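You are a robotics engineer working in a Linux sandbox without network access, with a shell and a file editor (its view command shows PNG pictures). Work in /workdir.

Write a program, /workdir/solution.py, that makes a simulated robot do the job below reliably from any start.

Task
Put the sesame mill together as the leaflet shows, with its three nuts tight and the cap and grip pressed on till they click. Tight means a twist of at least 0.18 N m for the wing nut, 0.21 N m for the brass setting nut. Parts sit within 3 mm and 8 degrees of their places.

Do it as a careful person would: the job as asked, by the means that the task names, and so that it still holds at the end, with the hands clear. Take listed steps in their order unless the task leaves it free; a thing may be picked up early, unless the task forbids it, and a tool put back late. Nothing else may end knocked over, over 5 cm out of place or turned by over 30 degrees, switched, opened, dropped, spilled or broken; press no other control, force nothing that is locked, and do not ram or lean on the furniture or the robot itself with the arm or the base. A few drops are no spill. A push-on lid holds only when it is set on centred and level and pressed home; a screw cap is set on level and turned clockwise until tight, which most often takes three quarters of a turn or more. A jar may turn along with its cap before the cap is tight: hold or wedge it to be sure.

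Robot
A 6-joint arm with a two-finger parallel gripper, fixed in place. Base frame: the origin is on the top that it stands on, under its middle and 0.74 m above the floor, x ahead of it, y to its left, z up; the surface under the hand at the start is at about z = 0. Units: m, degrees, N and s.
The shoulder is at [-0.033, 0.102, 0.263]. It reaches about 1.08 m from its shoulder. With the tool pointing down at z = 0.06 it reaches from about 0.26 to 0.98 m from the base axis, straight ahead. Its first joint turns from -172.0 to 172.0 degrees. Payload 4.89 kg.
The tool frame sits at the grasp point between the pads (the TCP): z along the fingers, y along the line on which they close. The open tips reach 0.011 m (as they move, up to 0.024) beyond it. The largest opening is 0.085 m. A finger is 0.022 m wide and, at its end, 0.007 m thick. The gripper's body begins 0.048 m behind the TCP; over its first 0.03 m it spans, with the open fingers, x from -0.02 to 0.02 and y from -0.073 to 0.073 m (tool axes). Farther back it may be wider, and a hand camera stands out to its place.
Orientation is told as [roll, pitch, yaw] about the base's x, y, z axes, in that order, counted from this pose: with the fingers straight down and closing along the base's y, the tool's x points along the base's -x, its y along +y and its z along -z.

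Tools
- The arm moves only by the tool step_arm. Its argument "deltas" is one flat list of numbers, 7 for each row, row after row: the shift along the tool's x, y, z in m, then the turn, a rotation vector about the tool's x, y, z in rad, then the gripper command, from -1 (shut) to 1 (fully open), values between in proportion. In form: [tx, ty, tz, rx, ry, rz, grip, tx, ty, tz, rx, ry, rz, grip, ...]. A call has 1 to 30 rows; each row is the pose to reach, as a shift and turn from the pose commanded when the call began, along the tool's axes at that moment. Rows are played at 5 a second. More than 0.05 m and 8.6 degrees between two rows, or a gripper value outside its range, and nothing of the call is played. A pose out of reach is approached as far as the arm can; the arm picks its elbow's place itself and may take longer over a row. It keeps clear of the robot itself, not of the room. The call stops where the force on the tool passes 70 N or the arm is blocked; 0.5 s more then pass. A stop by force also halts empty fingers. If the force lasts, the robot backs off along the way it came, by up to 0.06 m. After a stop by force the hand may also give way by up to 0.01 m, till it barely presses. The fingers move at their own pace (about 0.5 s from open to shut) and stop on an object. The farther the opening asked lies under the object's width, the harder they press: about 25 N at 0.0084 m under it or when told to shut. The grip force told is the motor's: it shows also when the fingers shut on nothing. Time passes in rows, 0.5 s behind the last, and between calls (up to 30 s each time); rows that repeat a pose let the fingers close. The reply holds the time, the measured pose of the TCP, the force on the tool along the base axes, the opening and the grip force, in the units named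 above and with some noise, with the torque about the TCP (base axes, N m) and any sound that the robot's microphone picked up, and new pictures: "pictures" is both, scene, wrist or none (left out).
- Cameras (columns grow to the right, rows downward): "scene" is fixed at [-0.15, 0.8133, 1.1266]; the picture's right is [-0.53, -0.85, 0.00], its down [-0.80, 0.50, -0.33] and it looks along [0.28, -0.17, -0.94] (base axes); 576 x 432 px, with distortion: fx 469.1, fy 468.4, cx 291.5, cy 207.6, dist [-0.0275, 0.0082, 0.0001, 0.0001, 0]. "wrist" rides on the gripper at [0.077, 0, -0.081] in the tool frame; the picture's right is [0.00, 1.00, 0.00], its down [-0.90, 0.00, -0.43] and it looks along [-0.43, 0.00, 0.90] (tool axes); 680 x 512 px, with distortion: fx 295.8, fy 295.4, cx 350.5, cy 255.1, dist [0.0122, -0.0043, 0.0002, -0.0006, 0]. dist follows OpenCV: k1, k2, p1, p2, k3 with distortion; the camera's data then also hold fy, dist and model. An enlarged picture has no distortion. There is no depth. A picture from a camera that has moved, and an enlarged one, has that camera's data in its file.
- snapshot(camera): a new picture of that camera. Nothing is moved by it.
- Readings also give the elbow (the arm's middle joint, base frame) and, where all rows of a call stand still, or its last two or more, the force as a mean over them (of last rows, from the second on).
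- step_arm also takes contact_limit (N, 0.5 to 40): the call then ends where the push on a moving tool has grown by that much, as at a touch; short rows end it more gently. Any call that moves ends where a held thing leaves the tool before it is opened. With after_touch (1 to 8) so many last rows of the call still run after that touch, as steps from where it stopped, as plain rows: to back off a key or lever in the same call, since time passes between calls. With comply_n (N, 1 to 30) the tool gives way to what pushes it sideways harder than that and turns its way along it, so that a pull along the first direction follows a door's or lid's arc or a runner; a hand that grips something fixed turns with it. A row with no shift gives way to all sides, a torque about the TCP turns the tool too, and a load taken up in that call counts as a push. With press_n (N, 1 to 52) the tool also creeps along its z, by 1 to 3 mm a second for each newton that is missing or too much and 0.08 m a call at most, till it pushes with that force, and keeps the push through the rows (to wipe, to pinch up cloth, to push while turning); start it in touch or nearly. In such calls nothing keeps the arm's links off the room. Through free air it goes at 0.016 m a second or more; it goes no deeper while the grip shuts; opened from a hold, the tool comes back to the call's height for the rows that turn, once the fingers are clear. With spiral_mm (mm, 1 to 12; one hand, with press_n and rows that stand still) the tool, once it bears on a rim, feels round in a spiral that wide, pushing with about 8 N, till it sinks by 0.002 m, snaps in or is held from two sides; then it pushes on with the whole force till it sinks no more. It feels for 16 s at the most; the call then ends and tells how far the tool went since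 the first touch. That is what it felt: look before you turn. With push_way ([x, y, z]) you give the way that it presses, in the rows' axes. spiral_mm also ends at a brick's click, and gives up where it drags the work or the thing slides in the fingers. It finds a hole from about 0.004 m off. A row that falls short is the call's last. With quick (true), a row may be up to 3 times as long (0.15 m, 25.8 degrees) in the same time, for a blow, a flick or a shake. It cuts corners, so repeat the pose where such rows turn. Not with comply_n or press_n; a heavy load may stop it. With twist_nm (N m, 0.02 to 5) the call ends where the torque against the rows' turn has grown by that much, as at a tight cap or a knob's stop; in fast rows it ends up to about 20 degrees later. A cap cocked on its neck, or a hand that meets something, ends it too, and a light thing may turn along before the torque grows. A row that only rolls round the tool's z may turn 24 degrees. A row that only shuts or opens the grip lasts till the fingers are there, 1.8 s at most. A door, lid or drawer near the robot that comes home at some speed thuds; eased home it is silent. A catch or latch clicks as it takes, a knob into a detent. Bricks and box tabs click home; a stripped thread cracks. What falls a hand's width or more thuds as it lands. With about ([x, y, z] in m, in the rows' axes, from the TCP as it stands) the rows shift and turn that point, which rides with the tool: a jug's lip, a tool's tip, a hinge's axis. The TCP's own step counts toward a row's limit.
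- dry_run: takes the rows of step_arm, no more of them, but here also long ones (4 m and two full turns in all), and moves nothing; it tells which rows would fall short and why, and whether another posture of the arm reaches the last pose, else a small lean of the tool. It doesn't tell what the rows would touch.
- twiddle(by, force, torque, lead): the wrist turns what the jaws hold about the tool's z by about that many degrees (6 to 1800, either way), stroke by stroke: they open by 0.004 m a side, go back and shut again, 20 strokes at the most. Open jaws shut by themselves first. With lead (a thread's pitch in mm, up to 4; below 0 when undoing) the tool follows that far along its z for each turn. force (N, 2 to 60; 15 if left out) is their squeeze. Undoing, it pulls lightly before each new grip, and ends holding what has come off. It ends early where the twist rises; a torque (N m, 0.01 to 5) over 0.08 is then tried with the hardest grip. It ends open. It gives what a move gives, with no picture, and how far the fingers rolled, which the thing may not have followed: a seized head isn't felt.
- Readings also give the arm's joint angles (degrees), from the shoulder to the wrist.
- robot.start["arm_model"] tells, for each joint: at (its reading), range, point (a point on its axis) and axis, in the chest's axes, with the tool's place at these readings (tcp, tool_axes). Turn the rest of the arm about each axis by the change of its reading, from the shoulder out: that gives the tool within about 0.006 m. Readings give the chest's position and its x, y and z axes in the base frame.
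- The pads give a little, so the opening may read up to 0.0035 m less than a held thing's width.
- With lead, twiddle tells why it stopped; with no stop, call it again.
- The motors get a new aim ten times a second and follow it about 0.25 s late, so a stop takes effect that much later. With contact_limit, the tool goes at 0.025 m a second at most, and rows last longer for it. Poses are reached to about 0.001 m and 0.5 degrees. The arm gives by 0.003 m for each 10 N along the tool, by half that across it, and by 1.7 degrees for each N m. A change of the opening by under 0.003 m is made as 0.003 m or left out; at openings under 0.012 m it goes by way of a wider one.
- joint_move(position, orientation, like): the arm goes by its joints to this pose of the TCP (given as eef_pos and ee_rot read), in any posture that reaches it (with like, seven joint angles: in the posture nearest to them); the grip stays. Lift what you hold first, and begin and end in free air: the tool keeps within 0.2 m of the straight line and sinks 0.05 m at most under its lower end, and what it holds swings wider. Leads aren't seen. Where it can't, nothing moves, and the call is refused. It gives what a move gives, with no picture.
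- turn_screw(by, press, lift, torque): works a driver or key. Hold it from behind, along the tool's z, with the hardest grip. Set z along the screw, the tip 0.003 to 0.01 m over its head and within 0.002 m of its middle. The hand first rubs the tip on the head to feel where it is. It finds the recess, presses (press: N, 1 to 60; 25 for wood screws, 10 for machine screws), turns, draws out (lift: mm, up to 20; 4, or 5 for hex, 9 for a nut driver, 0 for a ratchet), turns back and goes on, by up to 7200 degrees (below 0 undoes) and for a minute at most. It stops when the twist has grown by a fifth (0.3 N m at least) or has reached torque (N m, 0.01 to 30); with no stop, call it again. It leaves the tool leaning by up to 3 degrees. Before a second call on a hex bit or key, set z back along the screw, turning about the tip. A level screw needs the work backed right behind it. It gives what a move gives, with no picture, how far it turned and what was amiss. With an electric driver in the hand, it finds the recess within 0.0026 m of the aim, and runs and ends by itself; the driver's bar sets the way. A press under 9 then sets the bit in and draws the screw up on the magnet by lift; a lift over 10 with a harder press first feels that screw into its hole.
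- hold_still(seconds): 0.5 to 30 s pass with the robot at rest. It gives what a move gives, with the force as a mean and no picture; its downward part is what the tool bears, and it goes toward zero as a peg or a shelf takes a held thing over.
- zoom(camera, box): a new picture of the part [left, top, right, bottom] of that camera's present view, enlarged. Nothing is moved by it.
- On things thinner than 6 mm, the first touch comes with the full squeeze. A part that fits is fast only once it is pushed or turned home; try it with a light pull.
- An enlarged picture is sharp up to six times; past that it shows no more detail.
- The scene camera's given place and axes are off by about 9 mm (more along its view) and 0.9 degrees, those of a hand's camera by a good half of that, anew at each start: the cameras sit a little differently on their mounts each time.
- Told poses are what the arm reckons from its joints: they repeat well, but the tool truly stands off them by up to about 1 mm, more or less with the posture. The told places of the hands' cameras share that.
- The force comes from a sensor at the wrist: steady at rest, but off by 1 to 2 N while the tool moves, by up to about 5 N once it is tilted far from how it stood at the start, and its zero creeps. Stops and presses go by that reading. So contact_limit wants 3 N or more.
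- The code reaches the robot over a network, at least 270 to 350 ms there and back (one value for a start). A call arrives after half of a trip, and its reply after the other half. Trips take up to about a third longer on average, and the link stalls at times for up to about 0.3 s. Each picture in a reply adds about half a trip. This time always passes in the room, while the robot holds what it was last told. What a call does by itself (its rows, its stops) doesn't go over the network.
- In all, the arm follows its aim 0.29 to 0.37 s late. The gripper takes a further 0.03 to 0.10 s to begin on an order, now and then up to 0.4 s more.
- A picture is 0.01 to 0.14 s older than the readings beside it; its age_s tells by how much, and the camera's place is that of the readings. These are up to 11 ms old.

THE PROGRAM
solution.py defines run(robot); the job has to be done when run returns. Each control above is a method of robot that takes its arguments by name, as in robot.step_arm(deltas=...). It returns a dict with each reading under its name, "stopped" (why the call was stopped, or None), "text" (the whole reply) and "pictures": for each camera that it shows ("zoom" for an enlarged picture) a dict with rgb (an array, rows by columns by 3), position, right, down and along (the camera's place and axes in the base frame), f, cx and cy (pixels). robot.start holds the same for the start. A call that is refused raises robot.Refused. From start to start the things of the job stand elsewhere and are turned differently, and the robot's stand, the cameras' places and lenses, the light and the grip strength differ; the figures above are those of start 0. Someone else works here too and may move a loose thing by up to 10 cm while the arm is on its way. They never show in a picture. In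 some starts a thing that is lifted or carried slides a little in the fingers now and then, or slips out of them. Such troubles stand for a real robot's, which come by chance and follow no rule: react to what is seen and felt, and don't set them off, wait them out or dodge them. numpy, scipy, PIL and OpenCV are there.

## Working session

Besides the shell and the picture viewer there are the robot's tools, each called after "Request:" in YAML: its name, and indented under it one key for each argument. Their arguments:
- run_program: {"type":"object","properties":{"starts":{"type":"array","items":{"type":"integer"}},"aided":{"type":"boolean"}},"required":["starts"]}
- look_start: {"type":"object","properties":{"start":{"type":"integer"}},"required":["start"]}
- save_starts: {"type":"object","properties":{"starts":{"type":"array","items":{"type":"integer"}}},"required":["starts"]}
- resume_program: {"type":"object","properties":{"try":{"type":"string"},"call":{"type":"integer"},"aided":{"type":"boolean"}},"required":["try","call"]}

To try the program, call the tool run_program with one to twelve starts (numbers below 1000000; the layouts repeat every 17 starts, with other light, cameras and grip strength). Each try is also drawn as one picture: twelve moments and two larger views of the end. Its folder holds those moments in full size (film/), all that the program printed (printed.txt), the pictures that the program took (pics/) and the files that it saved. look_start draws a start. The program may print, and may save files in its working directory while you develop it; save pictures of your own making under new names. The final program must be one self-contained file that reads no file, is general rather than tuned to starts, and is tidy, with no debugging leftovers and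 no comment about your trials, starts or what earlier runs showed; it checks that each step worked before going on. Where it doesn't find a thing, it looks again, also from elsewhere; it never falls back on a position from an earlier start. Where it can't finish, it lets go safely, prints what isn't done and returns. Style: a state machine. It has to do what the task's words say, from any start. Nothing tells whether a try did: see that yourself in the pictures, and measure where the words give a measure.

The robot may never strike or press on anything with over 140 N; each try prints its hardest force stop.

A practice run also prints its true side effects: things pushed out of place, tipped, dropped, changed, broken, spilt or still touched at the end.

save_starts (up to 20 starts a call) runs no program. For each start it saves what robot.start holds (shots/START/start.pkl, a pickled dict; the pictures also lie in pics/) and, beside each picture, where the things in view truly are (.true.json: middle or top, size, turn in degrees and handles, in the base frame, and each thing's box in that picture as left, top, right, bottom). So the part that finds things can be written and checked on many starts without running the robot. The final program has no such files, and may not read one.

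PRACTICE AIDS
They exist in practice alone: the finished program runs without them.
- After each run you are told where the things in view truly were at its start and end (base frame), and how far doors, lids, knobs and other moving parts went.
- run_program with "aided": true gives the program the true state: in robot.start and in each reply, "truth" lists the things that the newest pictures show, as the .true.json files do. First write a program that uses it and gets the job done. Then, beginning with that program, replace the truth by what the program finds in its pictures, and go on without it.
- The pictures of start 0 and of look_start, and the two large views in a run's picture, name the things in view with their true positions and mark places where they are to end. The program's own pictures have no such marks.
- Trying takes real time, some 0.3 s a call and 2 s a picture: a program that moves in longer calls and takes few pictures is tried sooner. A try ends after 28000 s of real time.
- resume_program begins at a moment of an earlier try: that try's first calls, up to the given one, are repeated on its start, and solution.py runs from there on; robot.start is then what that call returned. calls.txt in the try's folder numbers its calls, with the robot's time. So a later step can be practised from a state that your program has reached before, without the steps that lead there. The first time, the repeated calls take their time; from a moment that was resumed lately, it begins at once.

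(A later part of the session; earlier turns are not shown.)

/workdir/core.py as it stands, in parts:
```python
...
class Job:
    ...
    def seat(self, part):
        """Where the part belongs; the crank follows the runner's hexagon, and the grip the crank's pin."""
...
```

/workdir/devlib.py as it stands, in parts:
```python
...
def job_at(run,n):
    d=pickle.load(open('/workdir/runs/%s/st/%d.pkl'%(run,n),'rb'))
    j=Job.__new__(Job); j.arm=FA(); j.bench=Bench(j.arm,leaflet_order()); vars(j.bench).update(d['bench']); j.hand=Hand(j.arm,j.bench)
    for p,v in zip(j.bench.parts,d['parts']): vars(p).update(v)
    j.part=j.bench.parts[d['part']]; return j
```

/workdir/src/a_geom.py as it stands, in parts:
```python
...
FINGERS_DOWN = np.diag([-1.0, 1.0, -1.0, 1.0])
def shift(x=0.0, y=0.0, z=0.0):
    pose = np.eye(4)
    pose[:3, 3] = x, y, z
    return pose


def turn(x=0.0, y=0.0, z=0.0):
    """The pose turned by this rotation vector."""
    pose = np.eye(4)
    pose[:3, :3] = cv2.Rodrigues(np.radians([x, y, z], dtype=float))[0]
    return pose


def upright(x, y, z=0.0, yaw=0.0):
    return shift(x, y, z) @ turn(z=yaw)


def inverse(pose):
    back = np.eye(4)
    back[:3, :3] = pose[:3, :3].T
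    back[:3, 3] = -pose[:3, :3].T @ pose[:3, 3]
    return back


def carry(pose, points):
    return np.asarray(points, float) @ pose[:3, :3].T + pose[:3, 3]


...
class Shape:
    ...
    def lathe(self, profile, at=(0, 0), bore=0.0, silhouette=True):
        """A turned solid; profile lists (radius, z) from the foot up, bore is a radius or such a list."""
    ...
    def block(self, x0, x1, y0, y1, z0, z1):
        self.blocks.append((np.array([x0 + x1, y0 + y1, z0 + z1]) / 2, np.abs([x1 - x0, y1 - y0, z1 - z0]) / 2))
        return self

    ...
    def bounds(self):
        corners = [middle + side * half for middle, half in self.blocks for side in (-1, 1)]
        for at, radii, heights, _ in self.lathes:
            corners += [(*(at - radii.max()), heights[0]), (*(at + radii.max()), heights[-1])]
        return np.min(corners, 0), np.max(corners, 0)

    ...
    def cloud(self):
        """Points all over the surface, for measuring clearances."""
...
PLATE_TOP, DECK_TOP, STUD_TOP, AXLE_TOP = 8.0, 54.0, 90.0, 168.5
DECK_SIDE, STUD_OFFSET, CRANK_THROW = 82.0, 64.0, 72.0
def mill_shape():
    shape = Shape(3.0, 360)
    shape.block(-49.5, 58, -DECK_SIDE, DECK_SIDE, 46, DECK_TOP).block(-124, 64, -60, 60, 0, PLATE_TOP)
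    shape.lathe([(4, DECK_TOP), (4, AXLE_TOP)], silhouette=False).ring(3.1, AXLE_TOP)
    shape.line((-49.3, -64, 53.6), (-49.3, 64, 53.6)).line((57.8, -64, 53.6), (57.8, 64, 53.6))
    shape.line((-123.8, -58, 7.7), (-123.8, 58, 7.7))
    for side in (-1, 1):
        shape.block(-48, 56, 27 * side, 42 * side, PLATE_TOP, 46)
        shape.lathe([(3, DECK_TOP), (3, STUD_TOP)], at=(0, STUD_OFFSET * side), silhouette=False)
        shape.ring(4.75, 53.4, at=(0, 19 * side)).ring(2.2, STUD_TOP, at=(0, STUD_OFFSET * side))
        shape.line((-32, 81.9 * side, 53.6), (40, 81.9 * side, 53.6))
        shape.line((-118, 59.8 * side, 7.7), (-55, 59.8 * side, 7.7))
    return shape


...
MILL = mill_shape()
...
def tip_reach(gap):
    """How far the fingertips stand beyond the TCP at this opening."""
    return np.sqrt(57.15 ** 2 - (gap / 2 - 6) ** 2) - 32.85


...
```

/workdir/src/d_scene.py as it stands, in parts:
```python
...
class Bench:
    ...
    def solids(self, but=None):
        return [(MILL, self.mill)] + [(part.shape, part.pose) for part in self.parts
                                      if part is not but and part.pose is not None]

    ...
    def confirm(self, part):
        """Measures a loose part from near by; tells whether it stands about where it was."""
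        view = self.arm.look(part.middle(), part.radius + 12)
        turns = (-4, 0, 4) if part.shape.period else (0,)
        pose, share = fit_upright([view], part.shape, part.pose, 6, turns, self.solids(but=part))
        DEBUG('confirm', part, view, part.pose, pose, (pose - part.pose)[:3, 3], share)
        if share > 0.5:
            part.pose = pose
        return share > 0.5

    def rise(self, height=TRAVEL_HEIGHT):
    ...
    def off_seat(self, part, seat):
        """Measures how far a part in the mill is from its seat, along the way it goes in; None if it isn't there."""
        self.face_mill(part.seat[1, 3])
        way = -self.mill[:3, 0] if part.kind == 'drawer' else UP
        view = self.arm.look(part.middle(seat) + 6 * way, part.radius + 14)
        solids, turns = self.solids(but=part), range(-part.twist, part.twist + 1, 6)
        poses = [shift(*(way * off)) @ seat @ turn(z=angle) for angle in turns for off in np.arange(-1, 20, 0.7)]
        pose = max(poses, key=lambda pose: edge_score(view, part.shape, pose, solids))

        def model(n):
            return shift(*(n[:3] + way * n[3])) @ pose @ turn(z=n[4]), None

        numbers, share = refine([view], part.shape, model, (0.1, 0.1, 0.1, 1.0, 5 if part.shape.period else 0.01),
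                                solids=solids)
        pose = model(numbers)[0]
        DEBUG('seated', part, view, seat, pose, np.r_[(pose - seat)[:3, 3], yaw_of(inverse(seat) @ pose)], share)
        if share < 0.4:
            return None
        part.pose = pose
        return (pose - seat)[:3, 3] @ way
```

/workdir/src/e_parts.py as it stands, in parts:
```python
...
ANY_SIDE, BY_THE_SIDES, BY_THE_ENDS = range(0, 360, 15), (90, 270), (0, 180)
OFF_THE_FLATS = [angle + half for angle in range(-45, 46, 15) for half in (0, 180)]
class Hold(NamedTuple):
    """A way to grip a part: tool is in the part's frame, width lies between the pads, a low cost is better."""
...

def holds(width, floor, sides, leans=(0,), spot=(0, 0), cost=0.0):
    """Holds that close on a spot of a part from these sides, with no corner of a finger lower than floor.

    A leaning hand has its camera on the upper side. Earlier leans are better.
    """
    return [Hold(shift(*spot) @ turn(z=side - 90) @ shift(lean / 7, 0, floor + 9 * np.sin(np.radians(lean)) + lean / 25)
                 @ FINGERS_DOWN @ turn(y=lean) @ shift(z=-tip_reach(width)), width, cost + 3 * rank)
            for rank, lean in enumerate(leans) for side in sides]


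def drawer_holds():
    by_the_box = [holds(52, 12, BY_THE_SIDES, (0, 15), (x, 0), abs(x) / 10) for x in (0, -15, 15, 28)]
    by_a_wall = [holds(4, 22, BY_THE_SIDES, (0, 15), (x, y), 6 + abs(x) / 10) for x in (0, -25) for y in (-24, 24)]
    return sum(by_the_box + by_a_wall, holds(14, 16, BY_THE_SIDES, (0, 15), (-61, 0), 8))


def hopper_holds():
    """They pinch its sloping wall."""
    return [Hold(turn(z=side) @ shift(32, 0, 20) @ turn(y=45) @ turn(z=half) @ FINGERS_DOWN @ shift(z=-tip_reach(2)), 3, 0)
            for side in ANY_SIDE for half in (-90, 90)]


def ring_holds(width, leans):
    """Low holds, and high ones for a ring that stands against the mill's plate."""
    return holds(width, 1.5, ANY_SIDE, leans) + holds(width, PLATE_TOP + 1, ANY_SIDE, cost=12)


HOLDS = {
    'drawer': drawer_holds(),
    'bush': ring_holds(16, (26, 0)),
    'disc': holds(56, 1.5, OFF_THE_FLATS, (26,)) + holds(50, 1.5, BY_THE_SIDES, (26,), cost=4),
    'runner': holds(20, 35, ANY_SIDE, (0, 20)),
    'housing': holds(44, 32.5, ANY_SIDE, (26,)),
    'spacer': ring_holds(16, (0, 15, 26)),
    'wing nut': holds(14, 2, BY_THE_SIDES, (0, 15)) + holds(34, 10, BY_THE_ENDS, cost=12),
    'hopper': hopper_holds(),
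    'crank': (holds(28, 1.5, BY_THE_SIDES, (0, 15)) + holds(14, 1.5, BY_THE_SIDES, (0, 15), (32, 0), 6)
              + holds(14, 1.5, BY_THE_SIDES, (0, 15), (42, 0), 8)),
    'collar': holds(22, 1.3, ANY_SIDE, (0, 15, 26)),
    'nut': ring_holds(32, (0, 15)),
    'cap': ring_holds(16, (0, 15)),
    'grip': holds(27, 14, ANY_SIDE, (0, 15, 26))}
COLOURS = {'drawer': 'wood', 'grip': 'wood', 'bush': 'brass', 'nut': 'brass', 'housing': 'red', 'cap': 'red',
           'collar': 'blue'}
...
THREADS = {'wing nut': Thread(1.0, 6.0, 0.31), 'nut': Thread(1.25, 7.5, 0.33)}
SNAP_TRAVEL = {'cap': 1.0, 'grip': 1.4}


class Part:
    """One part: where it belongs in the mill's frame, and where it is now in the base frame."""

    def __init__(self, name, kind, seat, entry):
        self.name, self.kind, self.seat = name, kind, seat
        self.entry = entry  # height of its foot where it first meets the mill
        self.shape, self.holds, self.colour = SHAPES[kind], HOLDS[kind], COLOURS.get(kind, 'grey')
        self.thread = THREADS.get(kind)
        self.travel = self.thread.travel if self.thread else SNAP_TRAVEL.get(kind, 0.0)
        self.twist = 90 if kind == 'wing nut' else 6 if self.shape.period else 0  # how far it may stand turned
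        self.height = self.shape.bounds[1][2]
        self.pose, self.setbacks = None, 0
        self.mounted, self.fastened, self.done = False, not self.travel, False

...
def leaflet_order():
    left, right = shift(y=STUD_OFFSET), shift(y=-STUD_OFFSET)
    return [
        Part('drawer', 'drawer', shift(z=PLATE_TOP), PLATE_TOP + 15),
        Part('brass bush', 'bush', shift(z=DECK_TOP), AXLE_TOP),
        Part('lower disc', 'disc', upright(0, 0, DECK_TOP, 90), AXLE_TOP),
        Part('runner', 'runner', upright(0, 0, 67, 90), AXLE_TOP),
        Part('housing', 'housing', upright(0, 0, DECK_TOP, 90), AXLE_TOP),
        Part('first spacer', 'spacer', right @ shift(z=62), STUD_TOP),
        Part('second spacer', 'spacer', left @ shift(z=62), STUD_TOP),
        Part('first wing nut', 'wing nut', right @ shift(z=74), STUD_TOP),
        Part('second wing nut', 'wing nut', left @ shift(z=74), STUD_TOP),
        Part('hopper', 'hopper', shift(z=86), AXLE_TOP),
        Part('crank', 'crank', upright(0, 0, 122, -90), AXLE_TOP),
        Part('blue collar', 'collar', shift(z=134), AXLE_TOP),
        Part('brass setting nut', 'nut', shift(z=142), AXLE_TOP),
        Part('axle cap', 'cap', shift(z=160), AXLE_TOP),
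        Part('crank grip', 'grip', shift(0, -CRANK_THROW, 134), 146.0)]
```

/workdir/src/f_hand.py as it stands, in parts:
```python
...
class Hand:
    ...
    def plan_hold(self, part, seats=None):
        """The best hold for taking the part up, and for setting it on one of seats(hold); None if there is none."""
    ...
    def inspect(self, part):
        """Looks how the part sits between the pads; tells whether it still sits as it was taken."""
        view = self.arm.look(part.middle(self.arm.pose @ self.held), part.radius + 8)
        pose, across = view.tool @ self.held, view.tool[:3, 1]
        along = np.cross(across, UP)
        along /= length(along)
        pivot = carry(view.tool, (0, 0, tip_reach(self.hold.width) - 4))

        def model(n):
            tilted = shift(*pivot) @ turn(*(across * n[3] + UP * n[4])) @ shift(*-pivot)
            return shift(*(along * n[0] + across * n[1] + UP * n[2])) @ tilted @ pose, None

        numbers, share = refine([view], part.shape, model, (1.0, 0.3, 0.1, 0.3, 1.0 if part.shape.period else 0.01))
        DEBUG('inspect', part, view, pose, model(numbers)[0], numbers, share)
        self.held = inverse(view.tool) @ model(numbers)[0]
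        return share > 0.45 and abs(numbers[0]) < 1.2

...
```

```bash
cd /workdir; python3 - <<'E'
s=open('src/a_geom.py').read()
s=s.replace("""    shape.block(-49.5, 58, -DECK_SIDE, DECK_SIDE, 46, DECK_TOP).block(-124, 64, -60, 60, 0, PLATE_TOP)
""","""    shape.block(-49.5, 58, -66, 66, 46, DECK_TOP).block(-33.5, 42, -DECK_SIDE, DECK_SIDE, 46, DECK_TOP)
    shape.block(-124, 64, -60, 60, 0, PLATE_TOP)
""")
s=s.replace("""        shape.block(-48, 56, 27 * side, 42 * side, PLATE_TOP, 46)
""","""        shape.block(-48, 56, 27 * side, 42 * side, PLATE_TOP, 46)
        for x in (-33.5, 42):
            shape.lathe([(16, 46), (16, DECK_TOP)], at=(x, 66 * side), silhouette=False)
""")
open('src/a_geom.py','w').write(s)

s=open('src/e_parts.py').read()
a=s.index("def holds(width"); b=s.index("def drawer_holds")
s=s[:a]+'''def holds(width, floor, sides, leans=(0,), spot=(0, 0), cost=0.0):
    """Holds that close on a spot of a part from these sides, with no corner of a finger lower than floor.

    A lean over 0 raises the camera's side of the hand. Earlier leans are better.
    """
    def tips(lean):
        height = floor + 9 * np.sin(np.radians(abs(lean))) + abs(lean) / 25
        return shift(lean / 7, 0, height) @ FINGERS_DOWN @ turn(y=lean)

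    return [Hold(shift(*spot) @ turn(z=side - 90) @ tips(lean) @ shift(z=-tip_reach(width)), width, cost + 3 * rank)
            for rank, lean in enumerate(leans) for side in sides]


'''+s[b:]
a=s.index("def ring_holds"); b=s.index("COLOURS =")
s=s[:a]+'''def ring_holds(width, leans):
    """Low holds, and high ones for a ring that stands against the mill's plate."""
    return holds(width, 1.5, ANY_SIDE, leans) + holds(width, PLATE_TOP + 0.5, ANY_SIDE, (0, -10, 10), cost=15)


HOLDS = {
    'drawer': drawer_holds(),
    'bush': ring_holds(16, (26, 0, -20)),
    'disc': holds(56, 1.5, OFF_THE_FLATS, (26, 0, -20)) + holds(50, 1.5, BY_THE_SIDES, (26, 0, -20), cost=4),
    'runner': holds(20, 35, ANY_SIDE, (0, 20, -20)),
    'housing': holds(44, 32.5, ANY_SIDE, (26, 0, -20)),
    'spacer': ring_holds(16, (0, 15, 26, -20)),
    'wing nut': holds(14, 2, BY_THE_SIDES, (0, 15, -15, 26)) + holds(34, 10, BY_THE_ENDS, (0, 15, -15), cost=12),
    'hopper': hopper_holds(),
    'crank': (holds(28, 1.5, BY_THE_SIDES, (0, 15, -15)) + holds(14, 1.5, BY_THE_SIDES, (0, 15, -15), (32, 0), 9)
              + holds(14, 1.5, BY_THE_SIDES, (0, 15, -15), (46, 0), 12)),
    'collar': holds(22, 1.3, ANY_SIDE, (0, 15, -15, 26, -26)),
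    'nut': ring_holds(32, (0, 15, -15, -26)),
    'cap': ring_holds(16, (0, 15, -15, -26)),
    'grip': holds(27, 14, ANY_SIDE, (0, 15, -15, 26, -26))}
'''+s[b:]
s=s.replace("""        self.twist = 90 if kind == 'wing nut' else 6 if self.shape.period else 0  # how far it may stand turned
""","""        self.stances = STANCES.get(kind, [turn()])
""")
s=s.replace("""SNAP_TRAVEL = {'cap': 1.0, 'grip': 1.4}
""","""SNAP_TRAVEL = {'cap': 1.0, 'grip': 1.4}
# The ways in which a part may stand turned on its seat; the crank droops till its nut is tight.
STANCES = {'wing nut': [turn(z=angle) for angle in range(-90, 90, 6)],
           'runner': [turn(z=angle) for angle in range(-30, 30, 5)],
           'crank': [turn(y=angle) for angle in range(0, 7, 2)]}
""")
s=s.replace("Part('runner', 'runner', upright(0, 0, 67, 90), AXLE_TOP)","Part('runner', 'runner', upright(0, 0, 67, 91), AXLE_TOP)")
open('src/e_parts.py','w').write(s)

s=open('src/d_scene.py').read()
s=s.replace("""        solids, turns = self.solids(but=part), range(-part.twist, part.twist + 1, 6)
        poses = [shift(*(way * off)) @ seat @ turn(z=angle) for angle in turns for off in np.arange(-1, 20, 0.7)]
""","""        solids = self.solids(but=part)
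        poses = [shift(*(way * off)) @ seat @ stance for stance in part.stances for off in np.arange(-1, 20, 0.7)]
""")
s=s.replace("""        if share > 0.5:
            part.pose = pose
        return share > 0.5
""","""        if share > part.least_share:
            part.pose = pose
        return share > part.least_share
""")
s=s.replace("        if share < 0.4:\n            return None","        if share < 0.36:\n            return None")
open('src/d_scene.py','w').write(s)
s=open('src/e_parts.py').read()
s=s.replace("        self.height = self.shape.bounds[1][2]\n","        self.height = self.shape.bounds[1][2]\n        self.least_share = 0.33 if self.colour == 'wood' else 0.48  # of its edges, that a close picture has to show\n")
open('src/e_parts.py','w').write(s)
s=open('src/f_hand.py').read()
s=s.replace("return share > 0.45 and abs(numbers[0]) < 1.2","return share > part.least_share and abs(numbers[0]) < (2.5 if part.kind == 'hopper' else 1.2)")
open('src/f_hand.py','w').write(s)
E
./build.sh dev_base.py; cat > t12.py <<'E'
from devlib import *
import sys
rng=np.random.default_rng(1)
j=job_at('024_start11',391); print('11:',j.hand.plan_hold(j.part,j.drop_offs)[1:])
j=job_at('024_start11',36); M=j.bench.mill; j.bench.leaflet=M@shift(170)
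for p in j.bench.parts: p.pose=None
for p in j.bench.parts:
    j.part=p; c=j.bench.cloud(); bad=[]; n=0; spare=0
    if 'second' not in p.name:
      while n<14:
        P=M@upright(rng.uniform(-170,110),rng.uniform(-150,150),0,rng.uniform(-180,180))
        d=cdist(carry(P,p.shape.cloud)[:,:2],carry(M,MILL.cloud)[:,:2]).min()
        if d<2 or d>25 or (abs((inverse(M)@P)[1,3])<60 and -124<(inverse(M)@P)[0,3]<64): continue
        n+=1; p.pose=P
        if j.hand.plan_hold(p,j.drop_offs) is None:
            if j.hand.plan_hold(p) is None: bad.append('(%.0f,%.0f,d%.0f)'%(*(inverse(M)@P)[:2,3],d))
            else: spare+=1
      print(p.kind,'spare',spare,'none',*bad,flush=True)
    p.pose=j.seat(p)
E
timeout 560 python3 t12.py
```

```text
11: (32, 9.0)
drawer spare 1 none
bush spare 0 none
disc spare 0 none
runner spare 0 none
housing spare 0 none
spacer spare 0 none
wing nut spare 0 none (-16,-94,d3) (15,-100,d4)
hopper spare 0 none
crank spare 0 none
collar spare 0 none
nut spare 0 none
cap spare 0 none
grip spare 0 none
```

```bash
cd /workdir && ls && cat build.sh && wc -l src/*.py && cat dev_base.py && cat rep.py
```

```text
__pycache__
ba.py
build.sh
cal.py
core.py
dev_base.py
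dev_probe.py
dev_reach.py
dev_survey.py
dev_x.py
dev_y.py
devlib.py
fit0.py
lib0.py
mont.py
pics
rect.py
rep.py
runs
sheet.py
shots
solution.py
src
src_old1
start0
t1.py
t10.py
t11.py
t12.py
t2.py
t3.py
t4.py
t5.py
t6.py
t7.py
t8.py
t9.py
tmp
#!/bin/bash
# usage: build.sh [extra dev files]
cd /workdir; cat src/[a-h]_*.py > core.py; cat core.py "$@" > solution.py; python3 -m py_compile solution.py
  346 src/a_geom.py
  278 src/b_vision.py
  189 src/c_arm.py
  212 src/d_scene.py
  123 src/e_parts.py
  173 src/f_hand.py
   98 src/g_fit.py
  190 src/h_job.py
 1609 total

import pickle, time, os, json
np.set_printoptions(suppress=True,precision=2,linewidth=250)
KIND={'meal drawer':'drawer','short brass bush':'bush','lower grinding disc':'disc','mill runner':'runner','mill housing':'housing','white spacer':'spacer','wing nut':'wing nut','steel hopper':'hopper','mill crank':'crank','blue collar':'collar','brass setting nut':'nut','axle cap':'cap','crank grip':'grip'}
def true_pose(t):
    k=KIND[t['name']]; c=np.array(t['centre'])*1000; p=upright(c[0],c[1],0,t['yaw'])
    if k=='drawer': p=p@turn(z=90)@shift(x=12)
    if k=='crank': p=p@shift(x=-34.3)
    return k,p
def vdump(v): return dict(rgb=cv2.imencode('.png',v.rgb)[1],gap=v.gap,mount=v.mount,focal=v.focal,centre=v.centre,tool=v.tool)
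LOG=[]; RB=[None]; LF=open('log.txt','w')
def log(*a): print(RB[0].n if RB[0] else '',*a,file=LF,flush=True)
def overlay(view,shape,poses):
    im=view.rgb[...,::-1].copy()
    for po,col in zip(poses,((0,255,255),(255,0,255))):
        p,n=view.edges(shape,po)
        for q in view.project(carry(po,p)): cv2.circle(im,(int(round(q[0])),int(round(q[1]))),1,col,-1)
    return im
def tr(kind):
    return ['%s t%s y%s z%s'%(np.round(np.multiply(t['centre'],1000)).astype(int),t['tilt'],t['yaw'],t['foot_top_z']) for t in RB[0].last if KIND.get(t['name'])==kind]
def DEBUG(tag,part,view,before,after,numbers,share):
    log(' ',tag,part.name,np.round(numbers,2),round(share,2),*(['| est',np.round(part.middle(after),1),'true',*tr(part.kind)] if RB[0].last else []))
    name='d%03d_%s_%s'%(RB[0].n,tag,part.kind.replace(' ',''))
    cv2.imwrite(name+'.jpg',overlay(view,part.shape,(before,after)))
    pickle.dump(dict(view=vdump(view),kind=part.kind,before=before,after=after,tag=tag,truth=RB[0].last,share=share,numbers=numbers),open(name+'.pkl','wb'))
def DEBUG_FOUND(part,found): log('  found',part.name,' '.join('%.2f/%.2f'%m[:2]+str(np.round(m[2][:2,3])) for m in sorted(found,key=lambda m:-m[0])[:2]))
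def extra(text): return [l[:200] for l in text.split('\n') if l.split(':')[0] not in ('time','eef_pos','ee_rot','contact_force','torque','finger_gap','gripper_force','joint angles','elbow','chest position','chest axes','mean force') and not l.startswith('joints allow')]
def DEBUG_NOTE(*a): log(' ',*[extra(x) if isinstance(x,str) and 'eef_pos' in x else x for x in a])
def DEBUG_STATE(job,state):
    log('STATE',state.__name__,job.part.name,'t=%.0f'%job.arm.reply['time'])
    rb=job.arm.robot; job.arm.robot=None; ref=job.refusal; job.refusal=None; rep=job.arm.reply; job.arm.reply={k:v for k,v in rep.items() if k!='pictures'}
    strip=lambda o,no=():{k:v for k,v in vars(o).items() if k not in no}
    d=dict(n=rb.n,state=state.__name__,arm=strip(job.arm),bench=strip(job.bench,('arm','parts')),hand=dict(held=job.hand.held,hold=job.hand.hold and tuple(job.hand.hold)),
           parts=[{k:getattr(p,k) for k in('pose','setbacks','mounted','fastened','done')} for p in job.bench.parts],part=job.bench.parts.index(job.part),job=strip(job,('arm','bench','hand','part','refusal')))
    os.makedirs('st',exist_ok=True); pickle.dump(d,open('st/%d.pkl'%rb.n,'wb')); job.arm.robot=rb; job.refusal=ref; job.arm.reply=rep
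class Rb:
    def __init__(s,robot,n=0): s.r=robot; s.n=n; s.last=[]; s.f=open('replies.txt','w'); RB[0]=s; s.Refused=robot.Refused
    def __getattr__(s,name):
        a=getattr(s.r,name)
        if not callable(a): return a
        def f(**k):
            s.n+=1; r=a(**k)
            s.f.write('%d %s %s\n   %s\n'%(s.n,name,{x:(y if x!='deltas' else len(y)//7) for x,y in k.items()},r['text'].replace('\n',' | ')[:1100])); s.f.flush()
            if r.get('pictures'): s.last=r.get('truth') or []
            for l in extra(r['text']):
                if name!='dry_run' and name!='zoom' and name!='snapshot' and not l.startswith(('stopped in row',)) or ('stopped' in l and 'as much as was asked' not in l and 'torque grew' not in l): log('    >',name,l)
            return r
        return f
_locate=Bench.locate
def locate(self,wanted,plan):
    pickle.dump(dict(views=[vdump(v) for v in plan.views],mill=self.mill,tint=self.table_tint,leaflet=self.leaflet,origin=plan.origin,wanted=[p.name for p in wanted],poses=[p.pose for p in self.parts]),open('plan%03d.pkl'%RB[0].n,'wb'))
    _locate(self,wanted,plan)
Bench.locate=locate
_print=print
def restore(robot,run,n):
    d=pickle.load(open('/workdir/runs/%s/st/%d.pkl'%(run,n),'rb')); rb=Rb(robot,n)
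    job=Job.__new__(Job); job.refusal=robot.Refused; job.arm=Arm.__new__(Arm); vars(job.arm).update(d['arm']); job.arm.robot=rb
    job.bench=Bench(job.arm,leaflet_order()); vars(job.bench).update(d['bench']); job.hand=Hand(job.arm,job.bench)
    job.hand.held=d['hand']['held']; job.hand.hold=d['hand']['hold'] and Hold(*d['hand']['hold'])
    for p,v in zip(job.bench.parts,d['parts']): vars(p).update(v)
    job.part=job.bench.parts[d['part']]; vars(job).update(d['job'])
    return job,getattr(job,d['state'])
def run(robot):
    Job(Rb(robot)).run()
"""compact report of runs: python3 rep.py runs/024_*"""
import sys,re,os,glob
for r in sys.argv[1:]:
    L=open(r+'/log.txt').read().split('\n'); st=sorted(glob.glob(r+'/st/*.pkl'),key=os.path.getmtime)
    print('==',r,'real %.0f min'%((os.path.getmtime(st[-1])-os.path.getmtime(st[0]))/60))
    rows={}
    for l in L:
        m=re.match(r'(\d+)\s+(confirm|inspect|seated|crank) (.*?) \[(.*?)\] ([\d.]+)',l)
        if m:
            n=[float(x) for x in m[4].split()]; sh=float(m[5]); tag=m[2]
            odd=sh<.58 or (tag=='confirm' and max(abs(n[0]),abs(n[1]))>1.6) or (tag=='inspect' and (abs(n[0])>.85 or abs(n[1])>.7 or abs(n[3])>2)) or (tag=='seated' and abs(n[2])>1.8 and not('nut' in m[3] and 5<n[2]<9.2)) or tag=='crank'
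            if odd: print(' ',l[:190])
        elif re.match(r'\d+\s+found',l):
            m=re.search(r' ([\d.]+)/([\d.]+)\[',l)
            if not m or float(m[2])<.64: print(' ',l[:120])
        elif 'tighten' in l and 'STATE' not in l:
            v=[float(x) for x in l[l.index('[')+1:l.index(']')].split()]; print(' ',l[:l.index('[')],len(v),'steps, first peak %.2f, last %.2f'%(max(v[:8]),v[-1]),l[l.index(']')+1:])
        elif 'STATE' in l:
            if re.search('recover|give_up|STATE find ',l): print(' ',l)
        elif l.strip() and not re.search('heard: snap$|the tool went since|sank and bears',l) or 'spiral' in l: print(' ',l[:200])
```

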